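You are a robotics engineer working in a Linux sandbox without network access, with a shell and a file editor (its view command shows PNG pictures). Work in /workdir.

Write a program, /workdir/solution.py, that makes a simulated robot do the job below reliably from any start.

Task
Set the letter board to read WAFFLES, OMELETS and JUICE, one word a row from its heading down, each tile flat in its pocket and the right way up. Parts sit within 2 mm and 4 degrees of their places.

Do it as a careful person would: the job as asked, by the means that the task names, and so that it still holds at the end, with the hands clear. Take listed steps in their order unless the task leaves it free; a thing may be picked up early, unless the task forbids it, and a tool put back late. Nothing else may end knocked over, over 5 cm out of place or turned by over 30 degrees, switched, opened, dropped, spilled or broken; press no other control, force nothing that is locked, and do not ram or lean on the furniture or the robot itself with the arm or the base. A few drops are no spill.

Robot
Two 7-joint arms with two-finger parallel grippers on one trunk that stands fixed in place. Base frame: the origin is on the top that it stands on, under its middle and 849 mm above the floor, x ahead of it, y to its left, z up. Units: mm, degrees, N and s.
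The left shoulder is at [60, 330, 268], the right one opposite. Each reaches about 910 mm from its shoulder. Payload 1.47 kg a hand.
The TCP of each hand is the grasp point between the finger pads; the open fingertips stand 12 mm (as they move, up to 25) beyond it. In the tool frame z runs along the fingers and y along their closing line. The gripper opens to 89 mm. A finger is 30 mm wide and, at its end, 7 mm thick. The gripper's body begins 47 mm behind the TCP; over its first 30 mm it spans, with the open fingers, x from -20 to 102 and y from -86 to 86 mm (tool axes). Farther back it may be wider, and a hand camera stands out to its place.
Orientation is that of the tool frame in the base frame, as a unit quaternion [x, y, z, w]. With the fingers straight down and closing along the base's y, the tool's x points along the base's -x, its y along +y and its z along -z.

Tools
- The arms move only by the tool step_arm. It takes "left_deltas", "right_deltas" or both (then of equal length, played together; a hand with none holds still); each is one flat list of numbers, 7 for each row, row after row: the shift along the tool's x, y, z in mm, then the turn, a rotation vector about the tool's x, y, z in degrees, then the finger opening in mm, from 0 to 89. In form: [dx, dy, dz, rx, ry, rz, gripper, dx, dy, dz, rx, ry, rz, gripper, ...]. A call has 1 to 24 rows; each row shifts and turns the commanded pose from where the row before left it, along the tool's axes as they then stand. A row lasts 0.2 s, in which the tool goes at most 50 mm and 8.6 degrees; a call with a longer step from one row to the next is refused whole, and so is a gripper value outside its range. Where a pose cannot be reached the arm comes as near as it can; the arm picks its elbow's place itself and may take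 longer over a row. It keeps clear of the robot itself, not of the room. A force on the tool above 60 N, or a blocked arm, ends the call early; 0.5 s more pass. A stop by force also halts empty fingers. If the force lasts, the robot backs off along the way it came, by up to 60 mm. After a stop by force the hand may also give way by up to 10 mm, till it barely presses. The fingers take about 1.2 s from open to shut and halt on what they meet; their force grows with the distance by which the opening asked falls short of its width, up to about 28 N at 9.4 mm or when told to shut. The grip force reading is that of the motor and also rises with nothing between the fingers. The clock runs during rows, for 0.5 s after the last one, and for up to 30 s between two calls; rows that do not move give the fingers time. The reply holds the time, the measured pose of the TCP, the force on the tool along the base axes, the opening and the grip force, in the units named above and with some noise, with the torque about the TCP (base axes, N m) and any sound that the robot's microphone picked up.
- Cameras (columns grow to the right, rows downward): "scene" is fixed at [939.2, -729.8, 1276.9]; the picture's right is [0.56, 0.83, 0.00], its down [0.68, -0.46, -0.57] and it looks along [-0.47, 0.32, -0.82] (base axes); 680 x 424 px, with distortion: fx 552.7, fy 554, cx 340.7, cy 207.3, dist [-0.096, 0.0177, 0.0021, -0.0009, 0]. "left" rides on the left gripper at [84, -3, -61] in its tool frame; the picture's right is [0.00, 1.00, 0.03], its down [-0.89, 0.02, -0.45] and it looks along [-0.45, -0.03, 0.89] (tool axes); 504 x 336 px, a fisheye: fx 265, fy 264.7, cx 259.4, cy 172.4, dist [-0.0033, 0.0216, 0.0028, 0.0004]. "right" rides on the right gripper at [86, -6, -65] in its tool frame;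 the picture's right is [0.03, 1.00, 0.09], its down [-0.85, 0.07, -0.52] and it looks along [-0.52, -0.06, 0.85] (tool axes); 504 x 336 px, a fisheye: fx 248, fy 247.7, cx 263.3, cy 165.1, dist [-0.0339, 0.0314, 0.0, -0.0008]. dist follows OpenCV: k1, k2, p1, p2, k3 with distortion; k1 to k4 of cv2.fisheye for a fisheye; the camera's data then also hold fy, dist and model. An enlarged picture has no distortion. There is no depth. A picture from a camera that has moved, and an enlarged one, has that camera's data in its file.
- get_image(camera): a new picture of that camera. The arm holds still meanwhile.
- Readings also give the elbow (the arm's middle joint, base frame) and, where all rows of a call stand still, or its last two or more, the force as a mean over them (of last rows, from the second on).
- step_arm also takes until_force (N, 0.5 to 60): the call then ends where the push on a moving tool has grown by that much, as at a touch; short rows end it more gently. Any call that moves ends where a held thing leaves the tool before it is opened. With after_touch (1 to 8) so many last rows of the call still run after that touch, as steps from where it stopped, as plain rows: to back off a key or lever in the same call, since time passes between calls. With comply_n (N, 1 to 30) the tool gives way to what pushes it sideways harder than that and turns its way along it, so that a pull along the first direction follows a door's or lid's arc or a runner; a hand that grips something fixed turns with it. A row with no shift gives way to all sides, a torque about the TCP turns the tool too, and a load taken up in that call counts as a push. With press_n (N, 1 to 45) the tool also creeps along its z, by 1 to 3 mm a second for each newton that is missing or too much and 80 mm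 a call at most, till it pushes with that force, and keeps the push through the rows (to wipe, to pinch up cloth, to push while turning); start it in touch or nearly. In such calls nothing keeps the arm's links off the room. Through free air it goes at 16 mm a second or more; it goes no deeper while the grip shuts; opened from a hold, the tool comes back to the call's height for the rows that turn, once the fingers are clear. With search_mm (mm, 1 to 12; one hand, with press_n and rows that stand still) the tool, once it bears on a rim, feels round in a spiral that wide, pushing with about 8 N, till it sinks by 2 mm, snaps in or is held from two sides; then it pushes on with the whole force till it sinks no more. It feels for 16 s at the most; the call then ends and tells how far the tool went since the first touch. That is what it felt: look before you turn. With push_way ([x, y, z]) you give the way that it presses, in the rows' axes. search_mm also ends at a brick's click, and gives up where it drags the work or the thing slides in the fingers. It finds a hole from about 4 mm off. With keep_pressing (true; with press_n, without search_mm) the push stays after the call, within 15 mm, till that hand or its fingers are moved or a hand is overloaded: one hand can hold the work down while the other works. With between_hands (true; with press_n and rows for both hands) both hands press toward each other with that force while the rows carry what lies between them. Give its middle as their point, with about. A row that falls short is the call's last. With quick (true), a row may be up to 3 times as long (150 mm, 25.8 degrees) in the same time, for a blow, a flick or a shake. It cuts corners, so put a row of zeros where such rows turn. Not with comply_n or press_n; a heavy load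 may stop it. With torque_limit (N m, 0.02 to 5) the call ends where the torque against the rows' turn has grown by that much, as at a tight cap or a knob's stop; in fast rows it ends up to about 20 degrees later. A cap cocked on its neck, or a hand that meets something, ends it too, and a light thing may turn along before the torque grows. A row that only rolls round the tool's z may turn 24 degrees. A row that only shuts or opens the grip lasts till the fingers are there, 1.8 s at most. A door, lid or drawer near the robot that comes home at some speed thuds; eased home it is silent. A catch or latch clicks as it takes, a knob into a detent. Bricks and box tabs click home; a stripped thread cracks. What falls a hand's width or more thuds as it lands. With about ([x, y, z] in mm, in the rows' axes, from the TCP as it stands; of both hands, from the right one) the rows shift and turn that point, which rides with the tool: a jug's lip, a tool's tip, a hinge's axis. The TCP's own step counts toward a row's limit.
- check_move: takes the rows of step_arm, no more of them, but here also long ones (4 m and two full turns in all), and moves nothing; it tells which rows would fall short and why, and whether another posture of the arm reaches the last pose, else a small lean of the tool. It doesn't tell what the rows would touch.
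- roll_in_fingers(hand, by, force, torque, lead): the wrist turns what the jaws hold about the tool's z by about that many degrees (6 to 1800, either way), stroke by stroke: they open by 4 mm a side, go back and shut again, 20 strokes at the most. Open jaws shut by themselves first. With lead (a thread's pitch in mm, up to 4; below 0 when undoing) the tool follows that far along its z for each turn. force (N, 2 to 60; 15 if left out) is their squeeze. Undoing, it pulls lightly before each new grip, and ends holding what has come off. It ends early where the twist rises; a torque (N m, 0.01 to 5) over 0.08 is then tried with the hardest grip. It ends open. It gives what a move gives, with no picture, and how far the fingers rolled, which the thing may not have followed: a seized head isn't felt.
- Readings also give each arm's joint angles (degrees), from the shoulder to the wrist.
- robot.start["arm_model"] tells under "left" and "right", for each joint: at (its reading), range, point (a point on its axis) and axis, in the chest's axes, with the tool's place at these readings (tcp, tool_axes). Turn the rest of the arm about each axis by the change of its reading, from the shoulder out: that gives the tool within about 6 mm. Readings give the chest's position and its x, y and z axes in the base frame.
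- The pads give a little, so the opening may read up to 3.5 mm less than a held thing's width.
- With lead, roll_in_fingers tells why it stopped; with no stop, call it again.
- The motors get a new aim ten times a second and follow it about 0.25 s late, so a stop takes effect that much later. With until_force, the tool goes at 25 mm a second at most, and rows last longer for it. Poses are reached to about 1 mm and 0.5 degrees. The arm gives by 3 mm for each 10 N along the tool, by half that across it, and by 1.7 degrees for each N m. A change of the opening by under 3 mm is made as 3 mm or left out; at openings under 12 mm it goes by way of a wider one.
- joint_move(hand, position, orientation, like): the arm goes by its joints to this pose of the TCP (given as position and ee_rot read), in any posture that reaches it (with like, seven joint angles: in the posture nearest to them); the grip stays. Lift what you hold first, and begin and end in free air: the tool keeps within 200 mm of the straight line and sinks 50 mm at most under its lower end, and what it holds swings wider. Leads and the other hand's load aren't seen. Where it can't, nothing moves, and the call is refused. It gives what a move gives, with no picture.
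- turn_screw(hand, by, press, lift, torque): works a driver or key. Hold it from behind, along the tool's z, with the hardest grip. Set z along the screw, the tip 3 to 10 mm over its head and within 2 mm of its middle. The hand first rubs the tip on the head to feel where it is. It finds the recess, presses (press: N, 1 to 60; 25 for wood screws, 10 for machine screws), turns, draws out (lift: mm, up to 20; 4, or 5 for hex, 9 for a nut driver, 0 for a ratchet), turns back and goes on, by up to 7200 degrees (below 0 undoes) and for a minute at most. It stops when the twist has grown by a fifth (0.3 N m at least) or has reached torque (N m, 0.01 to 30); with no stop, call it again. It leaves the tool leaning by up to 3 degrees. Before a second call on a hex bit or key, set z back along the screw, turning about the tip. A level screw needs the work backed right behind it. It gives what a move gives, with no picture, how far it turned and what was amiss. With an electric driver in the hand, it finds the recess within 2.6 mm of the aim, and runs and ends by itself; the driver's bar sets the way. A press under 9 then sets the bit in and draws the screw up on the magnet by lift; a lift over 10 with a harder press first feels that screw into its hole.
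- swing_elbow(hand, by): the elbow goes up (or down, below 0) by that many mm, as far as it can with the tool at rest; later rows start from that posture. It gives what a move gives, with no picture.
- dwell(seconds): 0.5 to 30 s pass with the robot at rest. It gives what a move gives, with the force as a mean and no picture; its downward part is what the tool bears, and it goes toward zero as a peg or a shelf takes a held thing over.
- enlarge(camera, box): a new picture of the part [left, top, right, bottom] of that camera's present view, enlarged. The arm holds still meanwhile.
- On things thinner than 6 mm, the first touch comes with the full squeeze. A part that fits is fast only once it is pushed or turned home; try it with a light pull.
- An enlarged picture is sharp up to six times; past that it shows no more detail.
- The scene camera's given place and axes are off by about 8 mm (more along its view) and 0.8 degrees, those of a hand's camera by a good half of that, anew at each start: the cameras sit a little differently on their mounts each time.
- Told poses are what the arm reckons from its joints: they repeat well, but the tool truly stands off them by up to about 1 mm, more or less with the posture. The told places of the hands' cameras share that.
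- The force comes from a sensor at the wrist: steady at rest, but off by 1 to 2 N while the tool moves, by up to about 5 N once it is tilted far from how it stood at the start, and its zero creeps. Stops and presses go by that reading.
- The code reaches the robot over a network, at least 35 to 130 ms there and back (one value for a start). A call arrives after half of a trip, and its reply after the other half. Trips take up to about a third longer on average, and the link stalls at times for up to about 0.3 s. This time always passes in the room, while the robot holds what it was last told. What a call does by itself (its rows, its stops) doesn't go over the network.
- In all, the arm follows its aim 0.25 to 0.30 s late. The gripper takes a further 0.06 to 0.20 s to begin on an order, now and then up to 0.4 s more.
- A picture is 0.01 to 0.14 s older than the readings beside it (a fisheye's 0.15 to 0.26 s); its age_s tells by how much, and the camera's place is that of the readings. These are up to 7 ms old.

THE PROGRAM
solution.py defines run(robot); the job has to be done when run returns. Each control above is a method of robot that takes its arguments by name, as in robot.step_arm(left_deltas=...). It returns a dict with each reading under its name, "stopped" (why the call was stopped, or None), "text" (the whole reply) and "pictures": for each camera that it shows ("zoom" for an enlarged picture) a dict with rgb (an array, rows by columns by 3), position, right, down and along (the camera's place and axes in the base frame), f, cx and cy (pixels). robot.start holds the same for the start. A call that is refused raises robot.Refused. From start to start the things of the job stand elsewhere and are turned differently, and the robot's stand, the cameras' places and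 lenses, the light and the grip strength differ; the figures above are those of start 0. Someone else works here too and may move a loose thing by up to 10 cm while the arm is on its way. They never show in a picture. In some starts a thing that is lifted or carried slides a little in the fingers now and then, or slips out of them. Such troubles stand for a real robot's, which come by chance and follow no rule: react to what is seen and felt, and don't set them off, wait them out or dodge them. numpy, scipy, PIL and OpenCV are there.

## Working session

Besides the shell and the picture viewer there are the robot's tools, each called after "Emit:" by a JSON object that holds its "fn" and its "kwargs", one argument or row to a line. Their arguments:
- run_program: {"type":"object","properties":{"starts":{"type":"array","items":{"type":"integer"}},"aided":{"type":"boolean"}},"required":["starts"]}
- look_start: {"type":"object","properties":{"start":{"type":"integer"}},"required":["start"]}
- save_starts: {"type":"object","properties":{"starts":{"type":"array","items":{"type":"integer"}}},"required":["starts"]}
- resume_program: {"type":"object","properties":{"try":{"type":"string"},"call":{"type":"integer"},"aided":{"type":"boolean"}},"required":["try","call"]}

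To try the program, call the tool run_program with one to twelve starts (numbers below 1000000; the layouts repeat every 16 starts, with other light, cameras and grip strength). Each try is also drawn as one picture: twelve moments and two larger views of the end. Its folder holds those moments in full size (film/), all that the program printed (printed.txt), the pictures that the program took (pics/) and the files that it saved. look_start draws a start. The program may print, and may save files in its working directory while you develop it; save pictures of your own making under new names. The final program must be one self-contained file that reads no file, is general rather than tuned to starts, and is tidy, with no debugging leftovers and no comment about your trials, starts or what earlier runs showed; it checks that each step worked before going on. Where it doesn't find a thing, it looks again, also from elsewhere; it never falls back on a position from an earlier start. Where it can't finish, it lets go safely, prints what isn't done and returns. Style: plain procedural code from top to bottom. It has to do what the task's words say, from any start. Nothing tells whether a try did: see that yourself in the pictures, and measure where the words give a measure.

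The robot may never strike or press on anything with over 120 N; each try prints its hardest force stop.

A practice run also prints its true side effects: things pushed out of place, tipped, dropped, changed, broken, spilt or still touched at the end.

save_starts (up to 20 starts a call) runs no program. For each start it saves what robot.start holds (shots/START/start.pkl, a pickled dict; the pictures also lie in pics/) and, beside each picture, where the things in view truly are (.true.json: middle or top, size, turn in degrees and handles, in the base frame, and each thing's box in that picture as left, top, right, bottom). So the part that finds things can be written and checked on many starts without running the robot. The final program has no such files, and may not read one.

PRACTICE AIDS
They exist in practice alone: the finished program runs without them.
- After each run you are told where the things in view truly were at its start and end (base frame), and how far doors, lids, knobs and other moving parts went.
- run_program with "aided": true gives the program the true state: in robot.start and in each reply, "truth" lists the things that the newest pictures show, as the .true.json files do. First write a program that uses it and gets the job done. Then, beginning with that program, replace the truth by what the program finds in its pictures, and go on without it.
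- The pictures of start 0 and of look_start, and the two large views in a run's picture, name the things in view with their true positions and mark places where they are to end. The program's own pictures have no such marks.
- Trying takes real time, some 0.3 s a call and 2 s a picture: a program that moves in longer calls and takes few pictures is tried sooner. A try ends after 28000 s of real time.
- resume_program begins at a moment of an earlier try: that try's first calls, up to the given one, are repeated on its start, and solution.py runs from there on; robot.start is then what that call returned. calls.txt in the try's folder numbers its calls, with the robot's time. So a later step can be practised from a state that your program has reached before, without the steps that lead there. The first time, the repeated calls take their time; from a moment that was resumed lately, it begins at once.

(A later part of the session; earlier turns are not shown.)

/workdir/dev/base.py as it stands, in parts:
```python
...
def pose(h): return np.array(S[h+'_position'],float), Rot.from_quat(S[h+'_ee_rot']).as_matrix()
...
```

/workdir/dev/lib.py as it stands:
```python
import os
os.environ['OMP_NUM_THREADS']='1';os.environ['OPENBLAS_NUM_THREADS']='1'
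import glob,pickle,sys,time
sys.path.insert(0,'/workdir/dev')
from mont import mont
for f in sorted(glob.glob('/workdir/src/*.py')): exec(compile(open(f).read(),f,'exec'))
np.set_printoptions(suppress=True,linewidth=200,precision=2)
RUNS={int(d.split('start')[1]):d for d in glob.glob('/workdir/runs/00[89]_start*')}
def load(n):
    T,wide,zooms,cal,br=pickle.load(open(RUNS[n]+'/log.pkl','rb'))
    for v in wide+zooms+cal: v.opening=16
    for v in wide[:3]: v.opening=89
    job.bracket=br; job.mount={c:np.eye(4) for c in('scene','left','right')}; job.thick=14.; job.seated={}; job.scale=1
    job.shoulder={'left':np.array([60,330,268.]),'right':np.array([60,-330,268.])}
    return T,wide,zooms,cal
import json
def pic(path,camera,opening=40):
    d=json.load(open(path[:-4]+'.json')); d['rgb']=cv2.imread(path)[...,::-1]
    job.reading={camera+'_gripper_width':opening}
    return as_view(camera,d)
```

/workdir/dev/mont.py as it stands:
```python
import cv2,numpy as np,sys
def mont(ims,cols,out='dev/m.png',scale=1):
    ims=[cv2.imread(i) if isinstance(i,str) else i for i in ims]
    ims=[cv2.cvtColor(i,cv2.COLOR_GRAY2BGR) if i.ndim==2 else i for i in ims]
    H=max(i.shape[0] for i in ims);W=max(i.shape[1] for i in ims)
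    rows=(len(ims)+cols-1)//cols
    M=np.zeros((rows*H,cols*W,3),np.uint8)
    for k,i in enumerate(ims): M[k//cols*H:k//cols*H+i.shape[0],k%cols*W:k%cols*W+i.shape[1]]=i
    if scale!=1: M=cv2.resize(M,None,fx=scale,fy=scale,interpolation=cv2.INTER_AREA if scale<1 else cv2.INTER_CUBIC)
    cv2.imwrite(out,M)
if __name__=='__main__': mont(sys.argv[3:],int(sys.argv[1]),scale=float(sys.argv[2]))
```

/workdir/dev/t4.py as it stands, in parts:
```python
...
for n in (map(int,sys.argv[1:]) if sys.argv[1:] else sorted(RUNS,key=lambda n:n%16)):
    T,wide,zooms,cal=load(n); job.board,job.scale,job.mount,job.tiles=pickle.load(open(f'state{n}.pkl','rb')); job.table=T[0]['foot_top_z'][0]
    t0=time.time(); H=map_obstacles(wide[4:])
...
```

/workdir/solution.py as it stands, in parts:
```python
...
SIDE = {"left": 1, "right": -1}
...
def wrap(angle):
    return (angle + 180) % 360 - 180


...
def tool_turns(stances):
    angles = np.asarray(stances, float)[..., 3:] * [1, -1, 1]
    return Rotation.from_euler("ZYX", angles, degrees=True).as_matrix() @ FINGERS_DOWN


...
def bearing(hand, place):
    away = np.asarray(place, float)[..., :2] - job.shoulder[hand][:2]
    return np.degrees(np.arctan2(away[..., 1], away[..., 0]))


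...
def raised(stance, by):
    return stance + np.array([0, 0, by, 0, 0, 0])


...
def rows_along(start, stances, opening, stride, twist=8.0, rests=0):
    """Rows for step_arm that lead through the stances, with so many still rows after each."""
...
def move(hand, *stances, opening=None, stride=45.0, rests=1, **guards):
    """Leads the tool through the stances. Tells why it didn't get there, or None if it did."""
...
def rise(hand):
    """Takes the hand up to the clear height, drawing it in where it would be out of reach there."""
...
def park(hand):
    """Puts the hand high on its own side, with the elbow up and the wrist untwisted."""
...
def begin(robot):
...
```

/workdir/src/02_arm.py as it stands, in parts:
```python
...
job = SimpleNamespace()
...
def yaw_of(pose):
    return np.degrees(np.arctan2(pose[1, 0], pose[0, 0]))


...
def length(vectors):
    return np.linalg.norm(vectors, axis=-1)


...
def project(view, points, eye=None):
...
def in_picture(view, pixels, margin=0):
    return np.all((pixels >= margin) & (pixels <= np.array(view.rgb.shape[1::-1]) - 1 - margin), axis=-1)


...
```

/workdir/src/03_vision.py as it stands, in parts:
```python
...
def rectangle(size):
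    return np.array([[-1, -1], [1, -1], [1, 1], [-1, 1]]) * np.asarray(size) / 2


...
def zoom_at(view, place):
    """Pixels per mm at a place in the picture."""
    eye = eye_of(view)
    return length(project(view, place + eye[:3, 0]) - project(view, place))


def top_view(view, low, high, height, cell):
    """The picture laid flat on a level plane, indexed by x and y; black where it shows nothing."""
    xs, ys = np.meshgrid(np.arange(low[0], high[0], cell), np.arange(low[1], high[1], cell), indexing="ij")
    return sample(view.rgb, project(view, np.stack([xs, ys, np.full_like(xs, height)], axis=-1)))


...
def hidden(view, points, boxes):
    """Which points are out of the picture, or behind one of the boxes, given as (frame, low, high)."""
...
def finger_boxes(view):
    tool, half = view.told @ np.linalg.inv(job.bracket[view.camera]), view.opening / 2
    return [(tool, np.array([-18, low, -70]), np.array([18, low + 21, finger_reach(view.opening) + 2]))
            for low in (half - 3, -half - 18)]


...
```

View /workdir/dev/m.png

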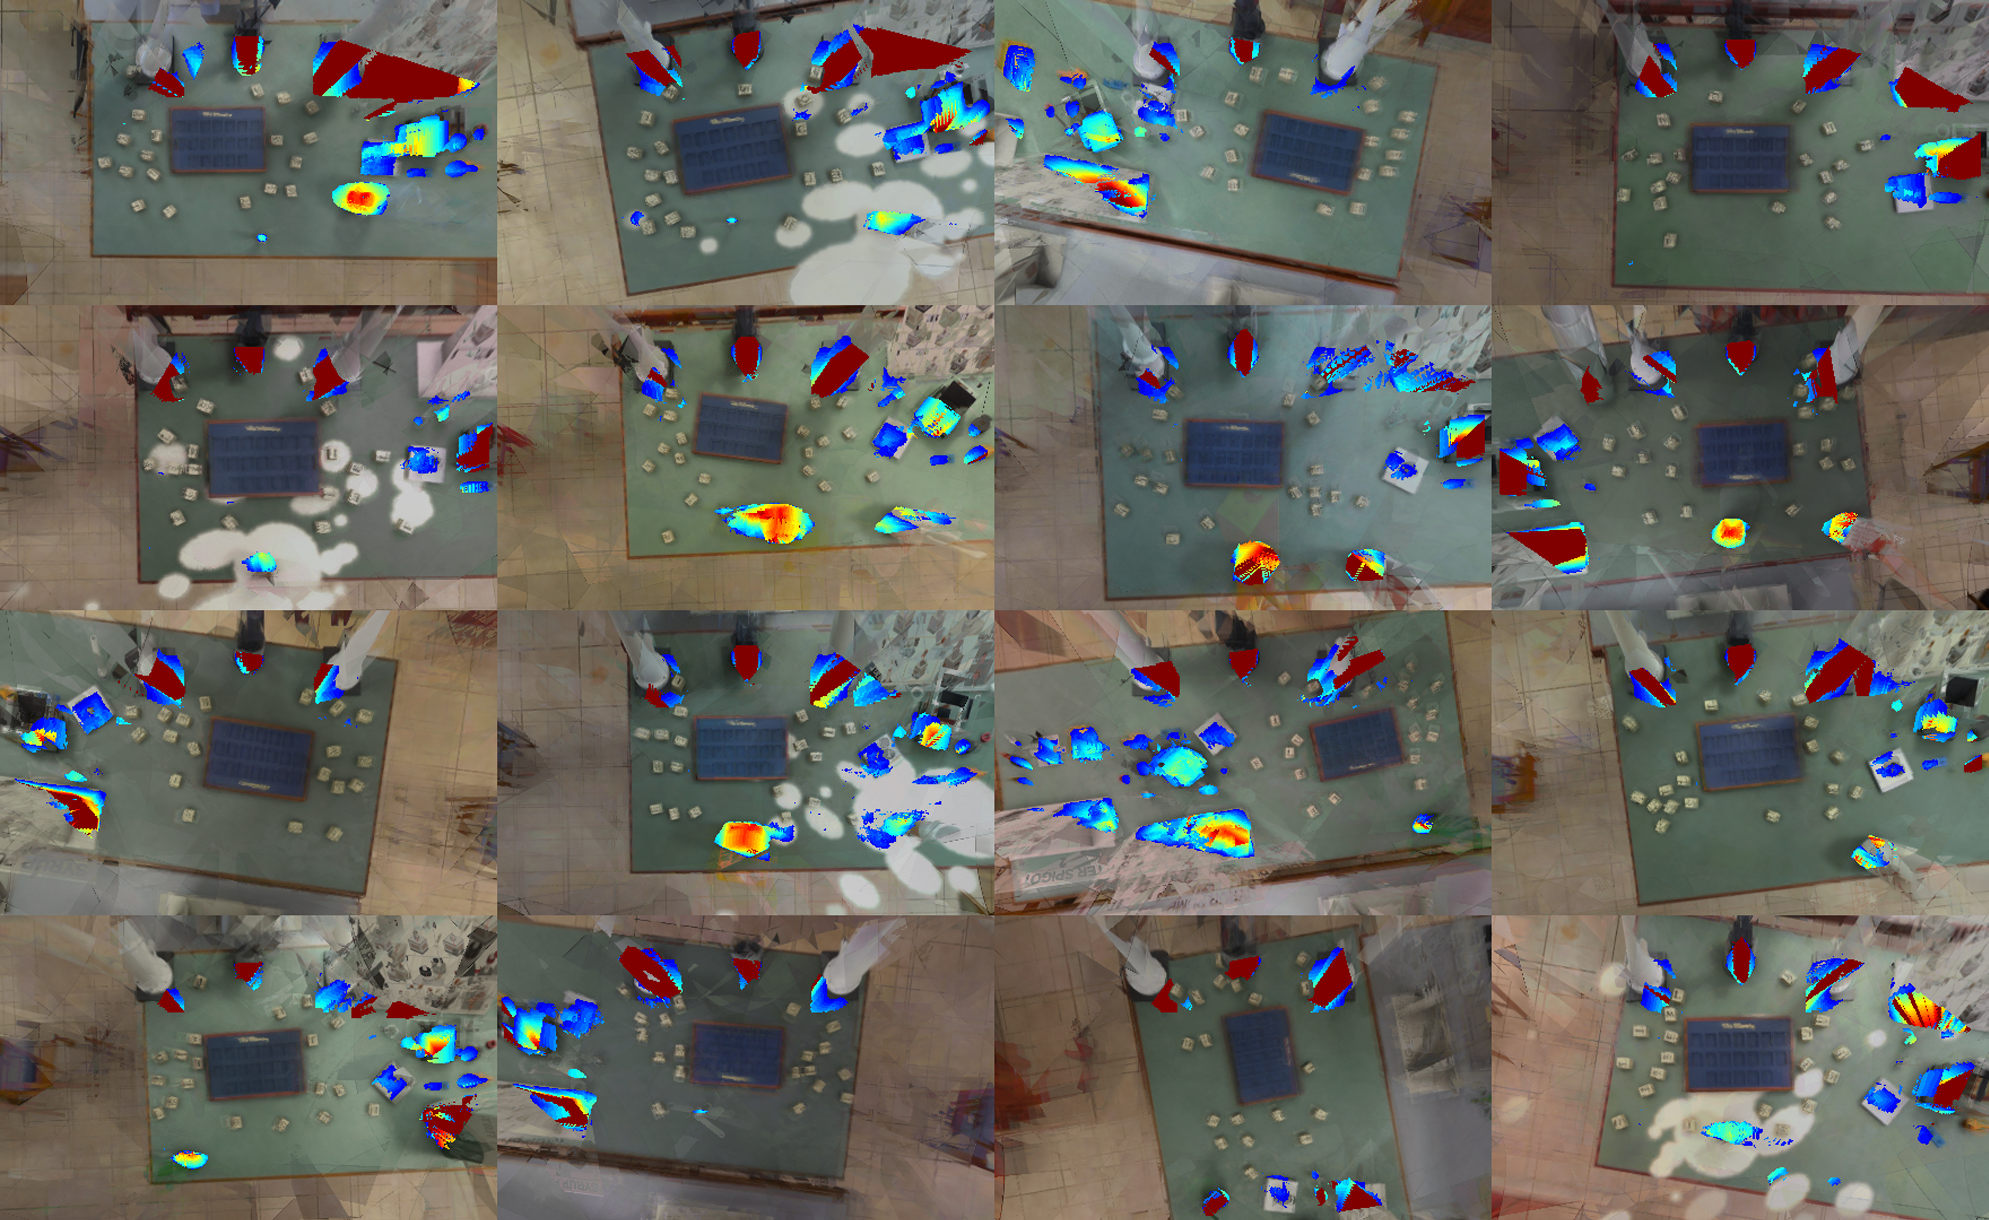

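```bash
cd /workdir/dev; cat > t7.py <<'EOF'
from lib import *
ims=[]
for n in sorted(RUNS,key=lambda n:n%16):
    T,wide,zooms,cal=load(n); job.board,job.scale,job.mount,job.tiles=pickle.load(open(f'state{n}.pkl','rb')); job.table=T[0]['foot_top_z'][0]
    P=[(t.pose[:3,3],yaw_of(t.pose),t.letter) for t in job.tiles]
    for t in T[1:]:
        if all(length(p[0][:2]-t['centre'][:2])>15 for p in P): P.append((np.array(t['centre']),t['yaw'],'?'))
    for p,yaw,L in P:
        for name,c in (('L',(60,330)),('R',(60,-330)),('P',(0,0))):
            if length(p[:2]-c)<(135):
                print(n,L,name,p[:2]-c,round(length(p[:2]-c)),round(yaw),'table',job.table,'scale',round(job.scale,2))
                V=[v for v in zooms if in_picture(v,project(v,p),40) and not hidden(v,p[None],finger_boxes(v))[0]]
                if V:
                    v=max(V,key=lambda v:zoom_at(v,p)); im=top_view(v,np.array(c)-(110,160),np.array(c)+160,job.table,.8)[...,::-1].copy()
                    cv2.putText(im,str(n),(5,25),0,0.9,(0,0,255),2)
                    cv2.rectangle(im,(int(90/.8),int(40/.8)),(int(230/.8),int(180/.8)),(0,255,255),1); cv2.circle(im,(200,137),int(63/.8),(0,0,255),1); ims.append(im)
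mont(ims,5,'m.png',1)
EOF
python t7.py
```

```text
1 W R [113.    71.09] 134 -128 table -10.0 scale 1.12
1 S L [ 46.64 -92.79] 104 -104 table -10.0 scale 1.12
2 L P [109.65  40.04] 117 72 table -5.0 scale 1.01
4 A R [64.42 88.83] 110 109 table -1.0 scale 1.15
5 J L [125.75   1.16] 126 63 table -6.0 scale 0.91
5 L R [97.72 71.82] 121 172 table -6.0 scale 0.91
6 I L [ 62.68 -73.22] 96 -138 table -7.0 scale 0.99
7 L L [-15.28 -95.88] 97 23 table -4.0 scale 0.92
7 ? L [94. 35.] 100 -17 table -4.0 scale 0.92
24 I L [132.01 -25.99] 135 46 table -2.0 scale 1.05
9 L R [41.35 94.16] 103 -120 table -2.0 scale 0.95
10 A L [ 63.84 115.66] 132 -149 table -2.0 scale 0.87
10 O L [ 57.44 -87.31] 105 -155 table -2.0 scale 0.87
10 A L [79.   99.51] 127 -149 table -2.0 scale 0.87
13 S R [ 47.57 -91.85] 103 -40 table -4.0 scale 0.92
14 E P [ 94.52 -19.52] 97 25 table -4.0 scale 0.93
14 I L [  42.06 -114.24] 122 100 table -4.0 scale 0.93
14 L R [ 52.83 105.16] 118 57 table -4.0 scale 0.93
14 E P [ 81.31 -78.74] 113 -126 table -4.0 scale 0.93
14 J P [  6.51 -81.27] 82 91 table -4.0 scale 0.93
```

View /workdir/dev/m.png

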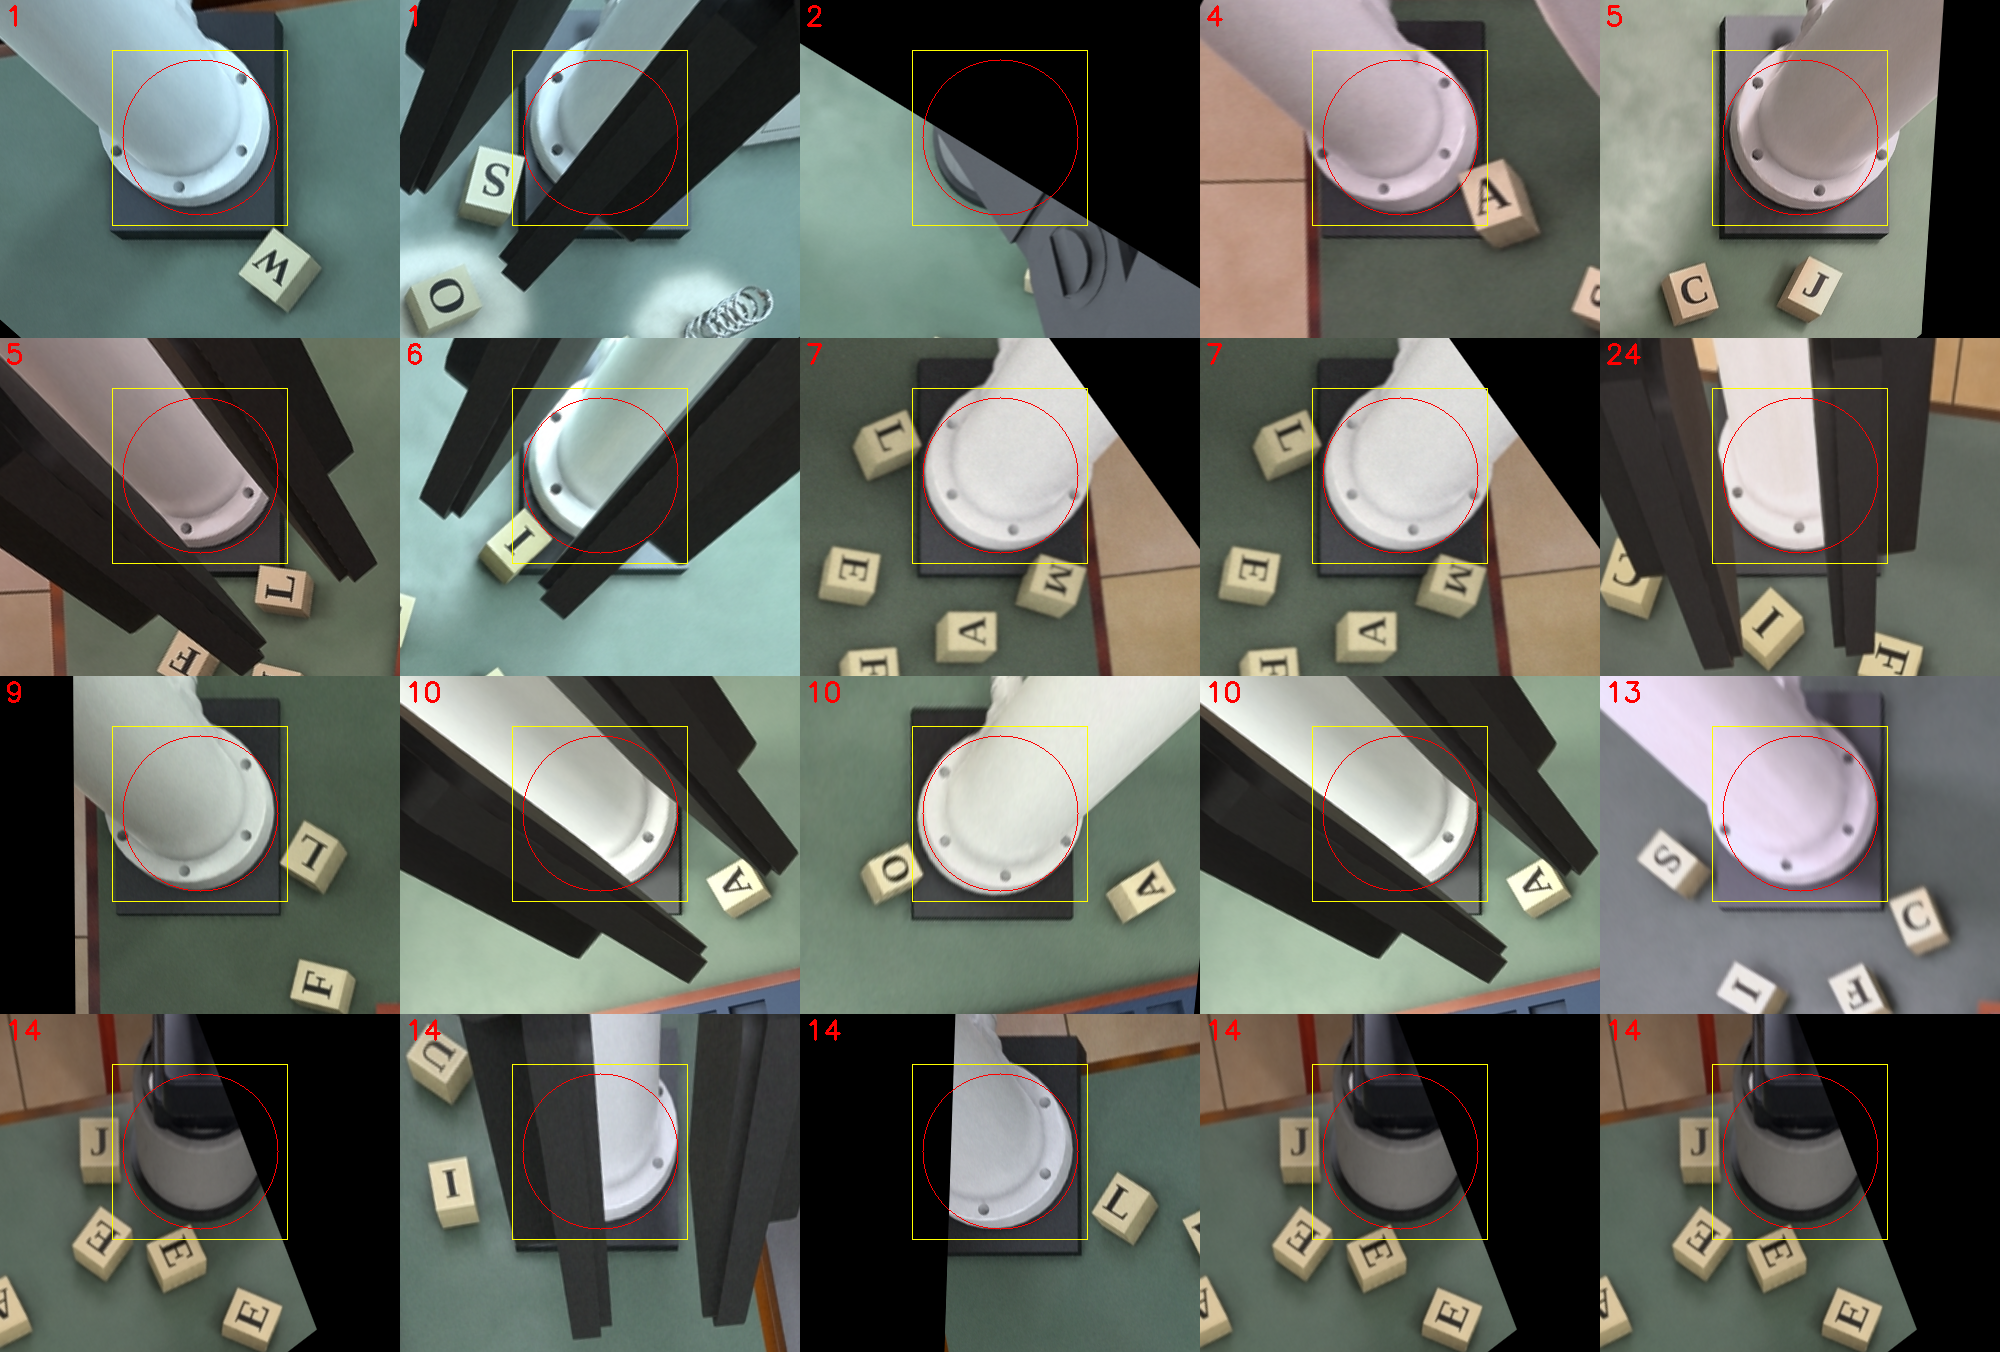

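```bash
cd /workdir; grep -l -i "short" runs/*/printed.txt; for f in $(grep -l -i "short" runs/*/printed.txt); do echo == $f; grep -i "short" $f | cut -c1-420 | awk 'NR<=4'; done; ls runs; head -c 2500 runs/005_start3/printed.txt; python - <<'EOF'
import pickle
s=pickle.load(open('/workdir/shots/0/start.pkl','rb')); print(s['arm_model']['left'])
EOF
```

```text
runs/004_start3/printed.txt
runs/005_start3/printed.txt
runs/012_start3/printed.txt
== runs/004_start3/printed.txt
{'stopped': None, 'text': 'left hand would fall short: row 2, 3 (row 2: joint 2, 7 at its end (1 is at the shoulder); short by 1.0 mm and 14.0 degrees; no clear posture reaches the last pose from here)', 'left hand would fall short': 'row 2, 3 (row 2: joint 2, 7 at its end (1 is at the shoulder); short by 1.0 mm and 14.0 degrees; no clear posture reaches the last pose from here)', 'truth': [{'name': 'letter board', '
== runs/005_start3/printed.txt
0 0 left hand would fall short: row 10, 11, 12, 13, 14, 15, 16, 17, 18, 19 (row 10: joint 4 at its end (1 is at the shoulder); short by 10.0 mm and 0.0 degrees; no clear posture reaches the last pose from here) 0.3
0 15 left hand would fall short: row 16, 17, 18, 19 (row 16: the arm would meet the robot's body; short by 5.0 mm and 0.0 degrees; no clear posture reaches the last pose from here) 0.3
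0 25 left hand would fall short: row 18, 19 (row 18: joint 4 at its end (1 is at the shoulder); short by 7.0 mm and 0.0 degrees; no clear posture reaches the last pose from here) 0.3
45 0 left hand would fall short: row 10, 11, 12, 13, 14, 15, 16, 17, 18, 19 (row 10: joint 4 at its end (1 is at the shoulder); short by 10.0 mm and 0.0 degrees; no clear posture reaches the last pose from here) 0.3
== runs/012_start3/printed.txt
the arm fell shortaway 150.9 [-0.23  1.01  0.43] [-0.77  0.27  0.87] 40.8 21.8
003_start3
004_start3
005_start3
006_start11
006_start3
006_start8
007_start3
008_start0
008_start15
008_start4
008_start7
009_start1
009_start10
009_start12
009_start13
009_start14
009_start19
009_start2
009_start24
009_start27
009_start5
009_start6
009_start9
010_start3
011_start3
012_start19
012_start3
013_start10
013_start19
014_start19
015_start19
jm [-20. -57.   0. 147.   0.  90. -20.] [-19.4, -56.8, -0.5, 147.3, -0.4, 89.5, -19.5] None
r 3.3 [249.7, -400.3, 299.4] [1.0, -0.002, -0.001, -0.001] [-19.4, -56.8, -0.5, 147.3, -0.4, 89.5, -19.5] [-144.0, -259.0, 473.0] [0.3, 0.4, -0.3] 88.7 0.1 None
jm [ 21. -19.   0. 141.   0.  58.  21.] [20.2, -18.7, 0.8, 140.7, 0.1, 57.8, 20.8] None
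l 7.3 [399.9, 200.0, 199.6] [1.0, -0.001, 0.002, -0.001] [20.2, -18.7, 0.8, 140.7, 0.1, 57.8, 20.8] [17.9, 345.0, 562.0] [0.0, 0.0, 0.1] 88.7 0.1 None
([400, -100, 80], 90) 10.4 [400.1, -100.8, 81.0] [-0.707, 0.708, 0.002, -0.003] [36.9, 26.4, 16.2, 108.4, -9.4, 46.8, -32.2] [190.8, 213.0, 507.9] [0.1, 0.3, -0.1] 88.7 0.1 None
([620, 100, 80], 170) 13.2 [618.9, 101.6, 80.7] [0.996, -0.085, -0.001, -0.001] [25.1, 35.0, -3.4, 93.1, 2.4, 52.0, 11.0] [253.0, 243.0, 478.2] [0.5, -0.1, -0.1] 88.7 0.1 None
([300, 450, 80], 250) 16.2 [300.3, 450.6, 77.1] [0.82, 0.572, 0.001, 0.002] [-3.1, -26.0, -28.2, 167.6, -19.5, 37.2, 56.8] [-27.9, 350.0, 552.0] [0.2, -0.2, 0.0] 88.7 0.0 None
([260, 200, 80], 280) 18.3 [260.8, 198.9, 79.7] [0.642, 0.767, 0.001, 0.0] [24.4, -32.7, 11.5, 173.1, 9.5, 39.5, 126.9] [-48.9, 368.1, 542.1] [0.0, 0.1, -0.1] 88.7 0.0 None
([400, 0, 80], 180) 21.6 [400.9, 0.1, 81.1] [1.0, 0.0, -0.002, 0.001] [31.2, 13.8, 13.0, 126.5, -4.5, 40.2, 47.3] [156.0, 257.9, 539.9] [0.3, 0.1, 0.0] 88.7 0.1 None
([600, 50, 60], 90) 24.6 [599.5, 50.4, 60.8] [0.707, -0.707, 0.001, -0.004] [12.0, 38.9, 19.1, 92.6, -15.8, 50.8, -52.8] [274.0, 266.8, 465.0] [-0.2, -0.2, -0.1] 88.7 0.2 None
still 25.4 [599.2, 50.9, 60.6] [0.708, -0.706, 0.001, -0.004] [12.0, 38.8, 19.0, 92.8, -15.8, 50.7, -52.6] [274.0, 266.8, 465.0] [-0.1, -0.1, -0.2] 88.7 0.1 None
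still 26.2 [599.3, 50.9, 60.6] [0.708, -0.706, 0.001, -0.004] [12.0, 38.8, 19.0, 92.8, -15.8, 50.7, -52.6] [274.0, 266.8, 465.0] [0.0, 0.0, -0.2] 88.7 0.2 None
small 0.3 27.1 [599.3, 50.9, 60.6] [0.708, -0.706, 0.001, -0.004] [12.0, 38.8, 19.0, 92.8, -15.8, 50.7, -52.6] [274.0, 266.8, 465.0] [0.0, -0.1, -0.1] 88.7 0.2 None
small 0.3 27.9 [598.4, 49.6, 60.5] [0.708, -0.706, 0.001, -0.004] [12.2, 38.9, 19.0, 92.8, -15.9, 50.7, -52.5] [273.8, 265.8, 465.0] [0.3, -0.1, -0.1] 88.7 0.0 None
small 0.3 28.8 [598.4, 49.7, 60.5] [0.708, -0.706, 0.001, -0.004] [12.2, 38.9, 19.0, 92.8, -15.9, 50.7, -52.5] [273.8, 265.8, 465.0] [0.2, 0.0, -0.1] 88.7 0.1 None
small 0.3 29.6 [598.4, 49.7, 60.5] [0.708, -0.706, 0.001, -0.004] [12.2, 38.9, 19.0, 92.8, -15.9, 50.7, -52.5] [273.8, 265.8, 465.0] [0.1, 0.1, 0.0{'at': [18.26, 20.96, 22.16, 86.74, -8.07, 73.86, -138.67], 'range': [[-175.0, 175.0], [-116.0, 118.0], [-175.0, 175.0], [-3.0, 181.0], [-175.0, 175.0], [-95.0, 178.0], [-175.0, 175.0]], 'point': [[60.0, 330.0, 0.0], [60.0, 330.0, 0.0], [159.5, 297.2, 273.7], [196.4, 264.1, 256.3], [466.7, 40.9, 234.9], [466.7, 40.9, 234.9], [523.8, -9.3, 137.9]], 'axis': [[0.0, 0.0, -1.0], [0.3133, 0.9496, 0.0], [-0.3397, 0.1121, -0.9338], [0.6247, 0.7692, -0.1349], [-0.7214, 0.6345, 0.2776], [0.6605, 0.7508, 0.0], [-0.0003, 0.0002, 1.0]], 'slides': [False, False, False, False, False, False, False], 'tcp': [523.8, -9.3, -11.9], 'tool_axes': [[-1.0, 0.0001, -0.0003], [0.0001, 1.0, -0.0002], [0.0003, -0.0002, -1.0]]}
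```

```bash
cd /workdir; tail -n +14 runs/005_start3/printed.txt | sed -e 's/(1 is at the shoulder)//; s/left hand would fall short//; s/no clear posture reaches the last pose from here/NONE/' -e 's/row [0-9, ]* (/(/' | cut -c1-170 | tail -40; ls dev; cat dev/exp3.py | head -30
```

```text
toolz [-0.35  0.35 -0.87] cam [-0.61  0.61  0.5 ]
135 -30 : (row 16: the arm would meet the robot's body; short by 6.0 mm and 0.0 degrees; NONE) 0.3
toolz [-0.5   0.5  -0.71] cam [-0.5   0.5   0.71]
135 -45 : (row 16: the arm would meet the robot's body; short by 6.0 mm and 0.0 degrees; NONE) 0.3
jm [  0. -34.   0. 167.   0.  48. 165.] [0.4, -34.3, -0.3, 166.6, -0.3, 47.8, 165.3] None
165 0 : (row 7: joint 4 at its end ; short by 9.0 mm and 0.0 degrees; NONE) 0.2
toolz [-0.25  0.07 -0.97] cam [-0.93  0.25  0.26]
165 -15 : (row 12: the arm would meet the robot's body; short by 6.0 mm and 0.0 degrees; NONE) 0.3
toolz [-0.48  0.13 -0.87] cam [-0.84  0.22  0.5 ]
165 -30 : (row 15: the arm would meet the robot's body; short by 6.0 mm and 0.0 degrees; NONE) 0.2
toolz [-0.68  0.18 -0.71] cam [-0.68  0.18  0.71]
165 -45 : (row 18: the arm would meet the robot's body; short by 10.0 mm and 0.0 degrees; NONE) 0.3
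jm [  0. -34.   0. 167.   0.  48. -45.] [1.4, -34.3, -1.5, 166.5, -1.2, 47.8, -43.9] None
-45 0 : (row 10: joint 4 at its end ; short by 10.0 mm and 0.0 degrees; NONE) 0.6
toolz [-0.18  0.18 -0.97] cam [ 0.68 -0.68 -0.26]
-45 15 : (row 15: the arm would meet the robot's body; short by 10.0 mm and 0.0 degrees; NONE) 0.3
toolz [-0.3   0.3  -0.91] cam [ 0.64 -0.64 -0.42]
-45 25 : (row 16: joint 4 at its end ; short by 6.0 mm and 0.0 degrees; NONE) 0.3
jm [  0. -34.  -0. 167.   0.  48. -90.] [1.2, -34.3, -1.3, 166.5, -1.0, 47.7, -89.1] None
-90 0 : (row 10: joint 4 at its end ; short by 10.0 mm and 0.0 degrees; NONE) 0.2
toolz [ 0.    0.26 -0.97] cam [-0.   -0.97 -0.26]
-90 15 : (row 12: joint 4 at its end ; short by 12.0 mm and 0.0 degrees; NONE) 0.3
toolz [ 0.    0.42 -0.91] cam [-0.   -0.91 -0.42]
-90 25 : (row 12: the arm would meet the robot's body; short by 9.0 mm and 0.0 degrees; NONE) 0.3
jm [   0.  -34.   -0.  167.    0.   48. -135.] [0.1, -34.3, -0.2, 166.6, -0.1, 47.7, -135.0] None
-135 0 : (row 10: joint 4 at its end ; short by 10.0 mm and 0.0 degrees; NONE) 0.3
toolz [-0.18 -0.18 -0.97] cam [-0.68 -0.68  0.26]
-135 -15 : (row 15: the arm would meet the robot's body; short by 8.0 mm and 0.0 degrees; NONE) 0.3
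toolz [-0.35 -0.35 -0.87] cam [-0.61 -0.61  0.5 ]
-135 -30 : (row 16: the arm would meet the robot's body; short by 6.0 mm and 0.0 degrees; NONE) 0.3
toolz [-0.5  -0.5  -0.71] cam [-0.5  -0.5   0.71]
-135 -45 : (row 16: the arm would meet the robot's body; short by 8.0 mm and 0.0 degrees; NONE) 0.3
jm [   0.  -34.   -0.  167.    0.   48. -165.] [2.3, -34.3, -2.6, 166.6, -1.8, 47.7, -163.8] None
-165 0 : (row 10: joint 4 at its end ; short by 10.0 mm and 0.0 degrees; NONE) 0.3
toolz [-0.25 -0.07 -0.97] cam [-0.93 -0.25  0.26]
-165 -15 : (row 12: the arm would meet the robot's body; short by 5.0 mm and 0.0 degrees; NONE) 0.3
toolz [-0.48 -0.13 -0.87] cam [-0.84 -0.22  0.5 ]
-165 -30 : (row 15: the arm would meet the robot's body; short by 6.0 mm and 0.0 degrees; NONE) 0.3
toolz [-0.68 -0.18 -0.71] cam [-0.68 -0.18  0.71]
-165 -45 : (row 18: the arm would meet the robot's body; short by 10.0 mm and 0.0 degrees; NONE) 0.3
a.py
b.py
base.py
c.py
cal_006_start11_0_-0.5.pkl
cal_006_start11_0_0.pkl
cal_006_start11_1_-0.5.pkl
cal_006_start11_1_0.pkl
cal_006_start8_0_-0.5.pkl
cal_006_start8_0_0.pkl
cal_006_start8_1_-0.5.pkl
cal_006_start8_1_0.pkl
cal_007_start3_0_0.pkl
cal_007_start3_1_0.pkl
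collect.py
d.py
e.py
exp1.py
exp2.py
exp3.py
f.py
g.py
glyphs.pkl
lib.py
m.png
m0.png
m1.png
m2.png
m3.png
mont.py
o1.txt
o2.txt
state0.pkl
state1.pkl
state10.pkl
state12.pkl
state13.pkl
state14.pkl
state15.pkl
state19.pkl
state2.pkl
state24.pkl
state27.pkl
state4.pkl
state5.pkl
state6.pkl
state7.pkl
state9.pkl
t1.py
t2.py
t3.py
t4.py
t5.py
t6.py
t7.py
tileposes.pkl
tiles.pkl


import pickle
def run(robot):
    begin(robot); hand='right'
    for h in SIDE: rise(h)
    for h in sorted(SIDE,key=lambda h:-SIDE[h]*job.aim[h][1]): park(h)
    s=np.array([400,0,100,60,0,0.]); move(hand,at_height(s,HIGH),s); L=[]; rng=np.random.default_rng(0); a=s.copy()
    for k in range(120):
        b=s+(-1)**k*np.r_[rng.uniform(2,5,3),rng.uniform(.8,1.3,3)*(k>=80)]
        rows=rows_along(a,[b],89,50); a=b
        command('step_arm',right_deltas=rows.ravel().tolist()); L.append([*(b-s),*(stance_now(hand)-s)])
    pickle.dump(np.array(L),open('log.pkl','wb'))
```

```bash
cd /workdir; python - <<'EOF'
import pickle,json
for n in (3,8,11,2):
    s=pickle.load(open(f'/workdir/shots/{n}/start.pkl','rb')); print(n,s['left_position'])
EOF
cat > dev/exp4.py <<'EOF'


import pickle
HARD=[('left',46.6,-92.8,-104),('right',64.4,88.8,109),('left',62.7,-73.2,-138),('left',-15.3,-95.9,23),('left',94,35,-17),('right',41.4,94.2,-120),('left',57.4,-87.3,-155),('right',47.6,-91.9,-40),('pole',94.5,-19.5,25),('pole',6.5,-81.3,91),('right',52.8,105,57),('left',125,1,63)]
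def run(robot):
    begin(robot)
    k=int(np.argmin([abs(robot.start['left_position'][0]-x) for x in XS]))
    for h in SIDE: rise(h)
    for h in sorted(SIDE,key=lambda h:-SIDE[h]*job.aim[h][1]): park(h)
    for h in SIDE: move(h,job.aim[h],opening=50)
    out=[]
    for i in range(k,len(HARD),4):
        own,dx,dy,yaw=HARD[i]; c=job.shoulder[own][:2] if own!='pole' else np.zeros(2); p=c+[dx,dy]; u=np.array([dx,dy])/np.hypot(dx,dy)
        for hand in SIDE:
            for turn in (0,180,90,270,38.7,-38.7,141.3,-141.3):
                h=np.array([np.cos(np.radians(yaw+turn)),np.sin(np.radians(yaw+turn))]); sg=np.sign(h@u)
                for lean in (0,15,30,45,60):
                    if sg>0 and lean>30: continue
                    for shift in (0,8):
                        R=tool_turns([0,0,0,yaw+turn,-sg*lean,0])
                        corner=np.array([sg*15*min(1,lean/40),0,22.5])
                        off=R@corner; low=22.5*np.cos(np.radians(lean))+15*np.sin(np.radians(lean))
                        tcp=np.array([*(p+sg*shift*h-off[:2]),-5+3+low])
                        b=bearing(hand,tcp); s=np.array([*tcp,b+wrap(yaw+turn-b),-sg*lean,0])
                        g=raised(s,40); g[:2]=c+u*250 if hand==own else tcp[:2]+u*100
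                        try:
                            rows=rows_along(job.aim[hand],[raised(g,200),g,raised(s,30),s],50,1000,75)
                            t=robot.check_move(**{hand+'_deltas':rows.ravel().tolist()})['text']
                        except robot.Refused as e: t='REF '+str(e)
                        out.append((i,hand,turn,lean*sg,shift,len(rows),t,s))
    pickle.dump(out,open('log.pkl','wb'))
EOF
python - <<'EOF' > /tmp/xs.py
import pickle
print('XS=',[pickle.load(open(f'/workdir/shots/{n}/start.pkl','rb'))['left_position'][0] for n in (3,8,11,2)])
EOF
cat src/0[0-3]*.py dev/exp4.py /tmp/xs.py > solution.py
```

```text
3 [461.1, 326.6, 309.9]
8 [459.5, 57.5, 238.1]
11 [376.6, 268.7, 292.8]
2 [378.3, 266.2, 343.0]
```

Emit:
{"fn": "run_program", "kwargs": {
  "starts": [3,8,11,2],
  "aided": true
}}

```text
start 3: the program ran to its end; ended at 52 s after 390 calls; force stops 0; side effects: none; picture: runs/016_start3/film.png
truly, at the start (base frame, mm): letter board middle [399.0, 1.0, 6.0], turned 90.0 degrees; letter tile middle [526.0, -408.0, 4.0], turned 83.0 degrees; letter tile middle [422.0, 348.0, 4.0], turned -146.0 degrees; letter tile middle [683.0, -245.0, 4.0], turned 83.0 degrees; letter tile middle [354.0, 433.0, 4.0], turned 11.0 degrees; letter tile middle [294.0, 304.0, 4.0], turned -64.0 degrees; letter tile middle [386.0, -211.0, 4.0], turned 93.0 degrees; letter tile middle [402.0, 227.0, 4.0], turned -54.0 degrees; letter tile middle [384.0, -387.0, 4.0], turned -144.0 degrees; letter tile middle [269.0, -266.0, 4.0], turned -78.0 degrees; letter tile middle [622.0, 320.0, 4.0], turned 142.0 degrees; letter tile middle [555.0, -280.0, 4.0], turned -79.0 degrees; letter tile middle [220.0, 198.0, 4.0],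 turned 53.0 degrees; letter tile middle [401.0, -299.0, 4.0], turned 8.0 degrees; letter tile middle [465.0, -232.0, 4.0], turned -27.0 degrees; letter tile middle [535.0, 313.0, 4.0], turned 46.0 degrees
truly, at the end (base frame, mm): letter board middle [399.0, 1.0, 6.0], turned 90.0 degrees; letter tile middle [526.0, -408.0, 4.0], turned 83.0 degrees; letter tile middle [422.0, 348.0, 4.0], turned -146.0 degrees; letter tile middle [683.0, -245.0, 4.0], turned 83.0 degrees; letter tile middle [354.0, 433.0, 4.0], turned 11.0 degrees; letter tile middle [294.0, 304.0, 4.0], turned -64.0 degrees; letter tile middle [386.0, -211.0, 4.0], turned 93.0 degrees; letter tile middle [402.0, 227.0, 4.0], turned -54.0 degrees; letter tile middle [384.0, -387.0, 4.0], turned -144.0 degrees; letter tile middle [269.0, -266.0, 4.0], turned -78.0 degrees; letter tile middle [622.0, 320.0, 4.0], turned 142.0 degrees; letter tile middle [555.0, -280.0, 4.0], turned -79.0 degrees; letter tile middle [220.0, 198.0, 4.0], turned 53.0 degrees; letter tile middle [401.0, -299.0, 4.0], turned 8.0 degrees; letter tile middle [465.0, -232.0, 4.0], turned -27.0 degrees; letter tile middle [535.0, 313.0, 4.0], turned 46.0 degrees

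start 8: the program ran to its end; ended at 51 s after 390 calls; force stops 0; side effects: none; picture: runs/016_start8/film.png
truly, at the start (base frame, mm): letter board middle [369.0, 31.0, 6.0], turned -99.0 degrees; letter tile middle [341.0, 295.0, 5.0], turned -175.0 degrees; letter tile middle [202.0, -408.0, 5.0], turned 179.0 degrees; letter tile middle [219.0, 401.0, 5.0], turned -17.0 degrees; letter tile middle [288.0, -273.0, 5.0], turned 159.0 degrees; letter tile middle [628.0, 295.0, 5.0], turned 58.0 degrees; letter tile middle [175.0, -151.0, 5.0], turned -82.0 degrees; letter tile middle [420.0, 261.0, 5.0], turned 70.0 degrees; letter tile middle [376.0, 405.0, 5.0], turned 172.0 degrees; letter tile middle [214.0, -293.0, 5.0], turned 54.0 degrees; letter tile middle [604.0, 161.0, 5.0], turned 167.0 degrees; letter tile middle [459.0, 375.0, 5.0], turned -33.0 degrees; letter tile middle [231.0, -226.0, 5.0], turned -24.0 degrees; letter tile middle [465.0, 309.0, 5.0], turned 79.0 degrees; letter tile middle [563.0, -211.0, 5.0], turned -104.0 degrees; letter tile middle [442.0, -257.0, 5.0], turned 73.0 degrees
truly, at the end (base frame, mm): letter board middle [369.0, 31.0, 6.0], turned -99.0 degrees; letter tile middle [341.0, 295.0, 5.0], turned -175.0 degrees; letter tile middle [202.0, -408.0, 5.0], turned 179.0 degrees; letter tile middle [219.0, 401.0, 5.0], turned -17.0 degrees; letter tile middle [288.0, -273.0, 5.0], turned 159.0 degrees; letter tile middle [628.0, 295.0, 5.0], turned 58.0 degrees; letter tile middle [175.0, -151.0, 5.0], turned -82.0 degrees; letter tile middle [420.0, 261.0, 5.0], turned 70.0 degrees; letter tile middle [376.0, 405.0, 5.0], turned 172.0 degrees; letter tile middle [214.0, -293.0,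 5.0], turned 54.0 degrees; letter tile middle [604.0, 161.0, 5.0], turned 167.0 degrees; letter tile middle [459.0, 375.0, 5.0], turned -33.0 degrees; letter tile middle [231.0, -226.0, 5.0], turned -24.0 degrees; letter tile middle [465.0, 309.0, 5.0], turned 79.0 degrees; letter tile middle [563.0, -211.0, 5.0], turned -104.0 degrees; letter tile middle [442.0, -257.0, 5.0], turned 73.0 degrees

start 11: the program ran to its end; ended at 39 s after 390 calls; force stops 0; side effects: none; picture: runs/016_start11/film.png
truly, at the start (base frame, mm): letter board middle [346.0, 30.0, 0.0], turned 96.0 degrees; letter tile middle [157.0, 86.0, -2.0], turned 139.0 degrees; letter tile middle [601.0, -273.0, -2.0], turned -119.0 degrees; letter tile middle [326.0, 247.0, -2.0], turned -66.0 degrees; letter tile middle [567.0, 112.0, -2.0], turned 157.0 degrees; letter tile middle [443.0, -197.0, -2.0], turned 178.0 degrees; letter tile middle [167.0, 202.0, -2.0], turned -161.0 degrees; letter tile middle [245.0, 240.0, -2.0], turned 156.0 degrees; letter tile middle [362.0, 340.0, -2.0], turned -43.0 degrees; letter tile middle [534.0, -241.0, -2.0], turned -118.0 degrees; letter tile middle [477.0, -260.0, -2.0], turned -166.0 degrees; letter tile middle [184.0, -101.0, -2.0], turned -175.0 degrees; letter tile middle [485.0, 404.0, -2.0], turned 63.0 degrees; letter tile middle [365.0, -205.0, -2.0], turned 110.0 degrees; letter tile middle [520.0, -171.0, -2.0], turned -3.0 degrees; letter tile middle [556.0, 320.0, -2.0], turned 50.0 degrees
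truly, at the end (base frame, mm): letter board middle [346.0, 30.0, 0.0], turned 96.0 degrees; letter tile middle [157.0, 86.0, -2.0], turned 139.0 degrees; letter tile middle [601.0, -273.0, -2.0], turned -119.0 degrees; letter tile middle [326.0, 247.0, -2.0], turned -66.0 degrees; letter tile middle [567.0, 112.0, -2.0], turned 157.0 degrees; letter tile middle [443.0, -197.0, -2.0], turned 178.0 degrees; letter tile middle [167.0, 202.0, -2.0], turned -161.0 degrees; letter tile middle [245.0, 240.0, -2.0], turned 156.0 degrees; letter tile middle [362.0, 340.0, -2.0], turned -43.0 degrees; letter tile middle [534.0, -241.0, -2.0], turned -118.0 degrees; letter tile middle [477.0, -260.0, -2.0], turned -166.0 degrees; letter tile middle [184.0, -101.0, -2.0], turned -175.0 degrees; letter tile middle [485.0, 404.0, -2.0], turned 63.0 degrees; letter tile middle [365.0, -205.0, -2.0], turned 110.0 degrees; letter tile middle [520.0, -171.0, -2.0], turned -3.0 degrees; letter tile middle [556.0, 320.0, -2.0], turned 50.0 degrees

start 2: the program ran to its end; ended at 37 s after 390 calls; force stops 0; side effects: none; picture: runs/016_start2/film.png
truly, at the start (base frame, mm): letter board middle [379.0, 217.0, 3.0], turned -101.0 degrees; letter tile middle [133.0, 460.0, 2.0], turned -51.0 degrees; letter tile middle [191.0, -44.0, 2.0], turned 68.0 degrees; letter tile middle [107.0, 143.0, 2.0], turned -21.0 degrees; letter tile middle [492.0, -37.0, 2.0], turned -89.0 degrees; letter tile middle [106.0, 40.0, 2.0], turned 72.0 degrees; letter tile middle [442.0, 500.0, 2.0], turned -2.0 degrees; letter tile middle [215.0, 442.0, 2.0], turned -75.0 degrees; letter tile middle [577.0, 281.0, 2.0], turned -22.0 degrees; letter tile middle [308.0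, -162.0, 2.0], turned 35.0 degrees; letter tile middle [312.0, 542.0, 2.0], turned -13.0 degrees; letter tile middle [447.0, -127.0, 2.0], turned -119.0 degrees; letter tile middle [251.0, -212.0, 2.0], turned -86.0 degrees; letter tile middle [338.0, 438.0, 2.0], turned 167.0 degrees; letter tile middle [385.0, 523.0, 2.0], turned 2.0 degrees; letter tile middle [300.0, -9.0, 2.0], turned -35.0 degrees
truly, at the end (base frame, mm): letter board middle [379.0, 217.0, 3.0], turned -101.0 degrees; letter tile middle [133.0, 460.0, 2.0], turned -51.0 degrees; letter tile middle [191.0, -44.0, 2.0], turned 68.0 degrees; letter tile middle [107.0, 143.0, 2.0], turned -21.0 degrees; letter tile middle [492.0, -37.0, 2.0], turned -89.0 degrees; letter tile middle [106.0, 40.0, 2.0], turned 72.0 degrees; letter tile middle [442.0, 500.0, 2.0], turned -2.0 degrees; letter tile middle [215.0, 442.0, 2.0], turned -75.0 degrees; letter tile middle [577.0, 281.0, 2.0], turned -22.0 degrees; letter tile middle [308.0, -162.0, 2.0], turned 35.0 degrees; letter tile middle [312.0, 542.0, 2.0], turned -13.0 degrees; letter tile middle [447.0, -127.0, 2.0], turned -119.0 degrees; letter tile middle [251.0, -212.0, 2.0], turned -86.0 degrees; letter tile middle [338.0, 438.0, 2.0], turned 167.0 degrees; letter tile middle [385.0, 523.0, 2.0], turned 2.0 degrees; letter tile middle [300.0, -9.0, 2.0], turned -35.0 degrees
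```

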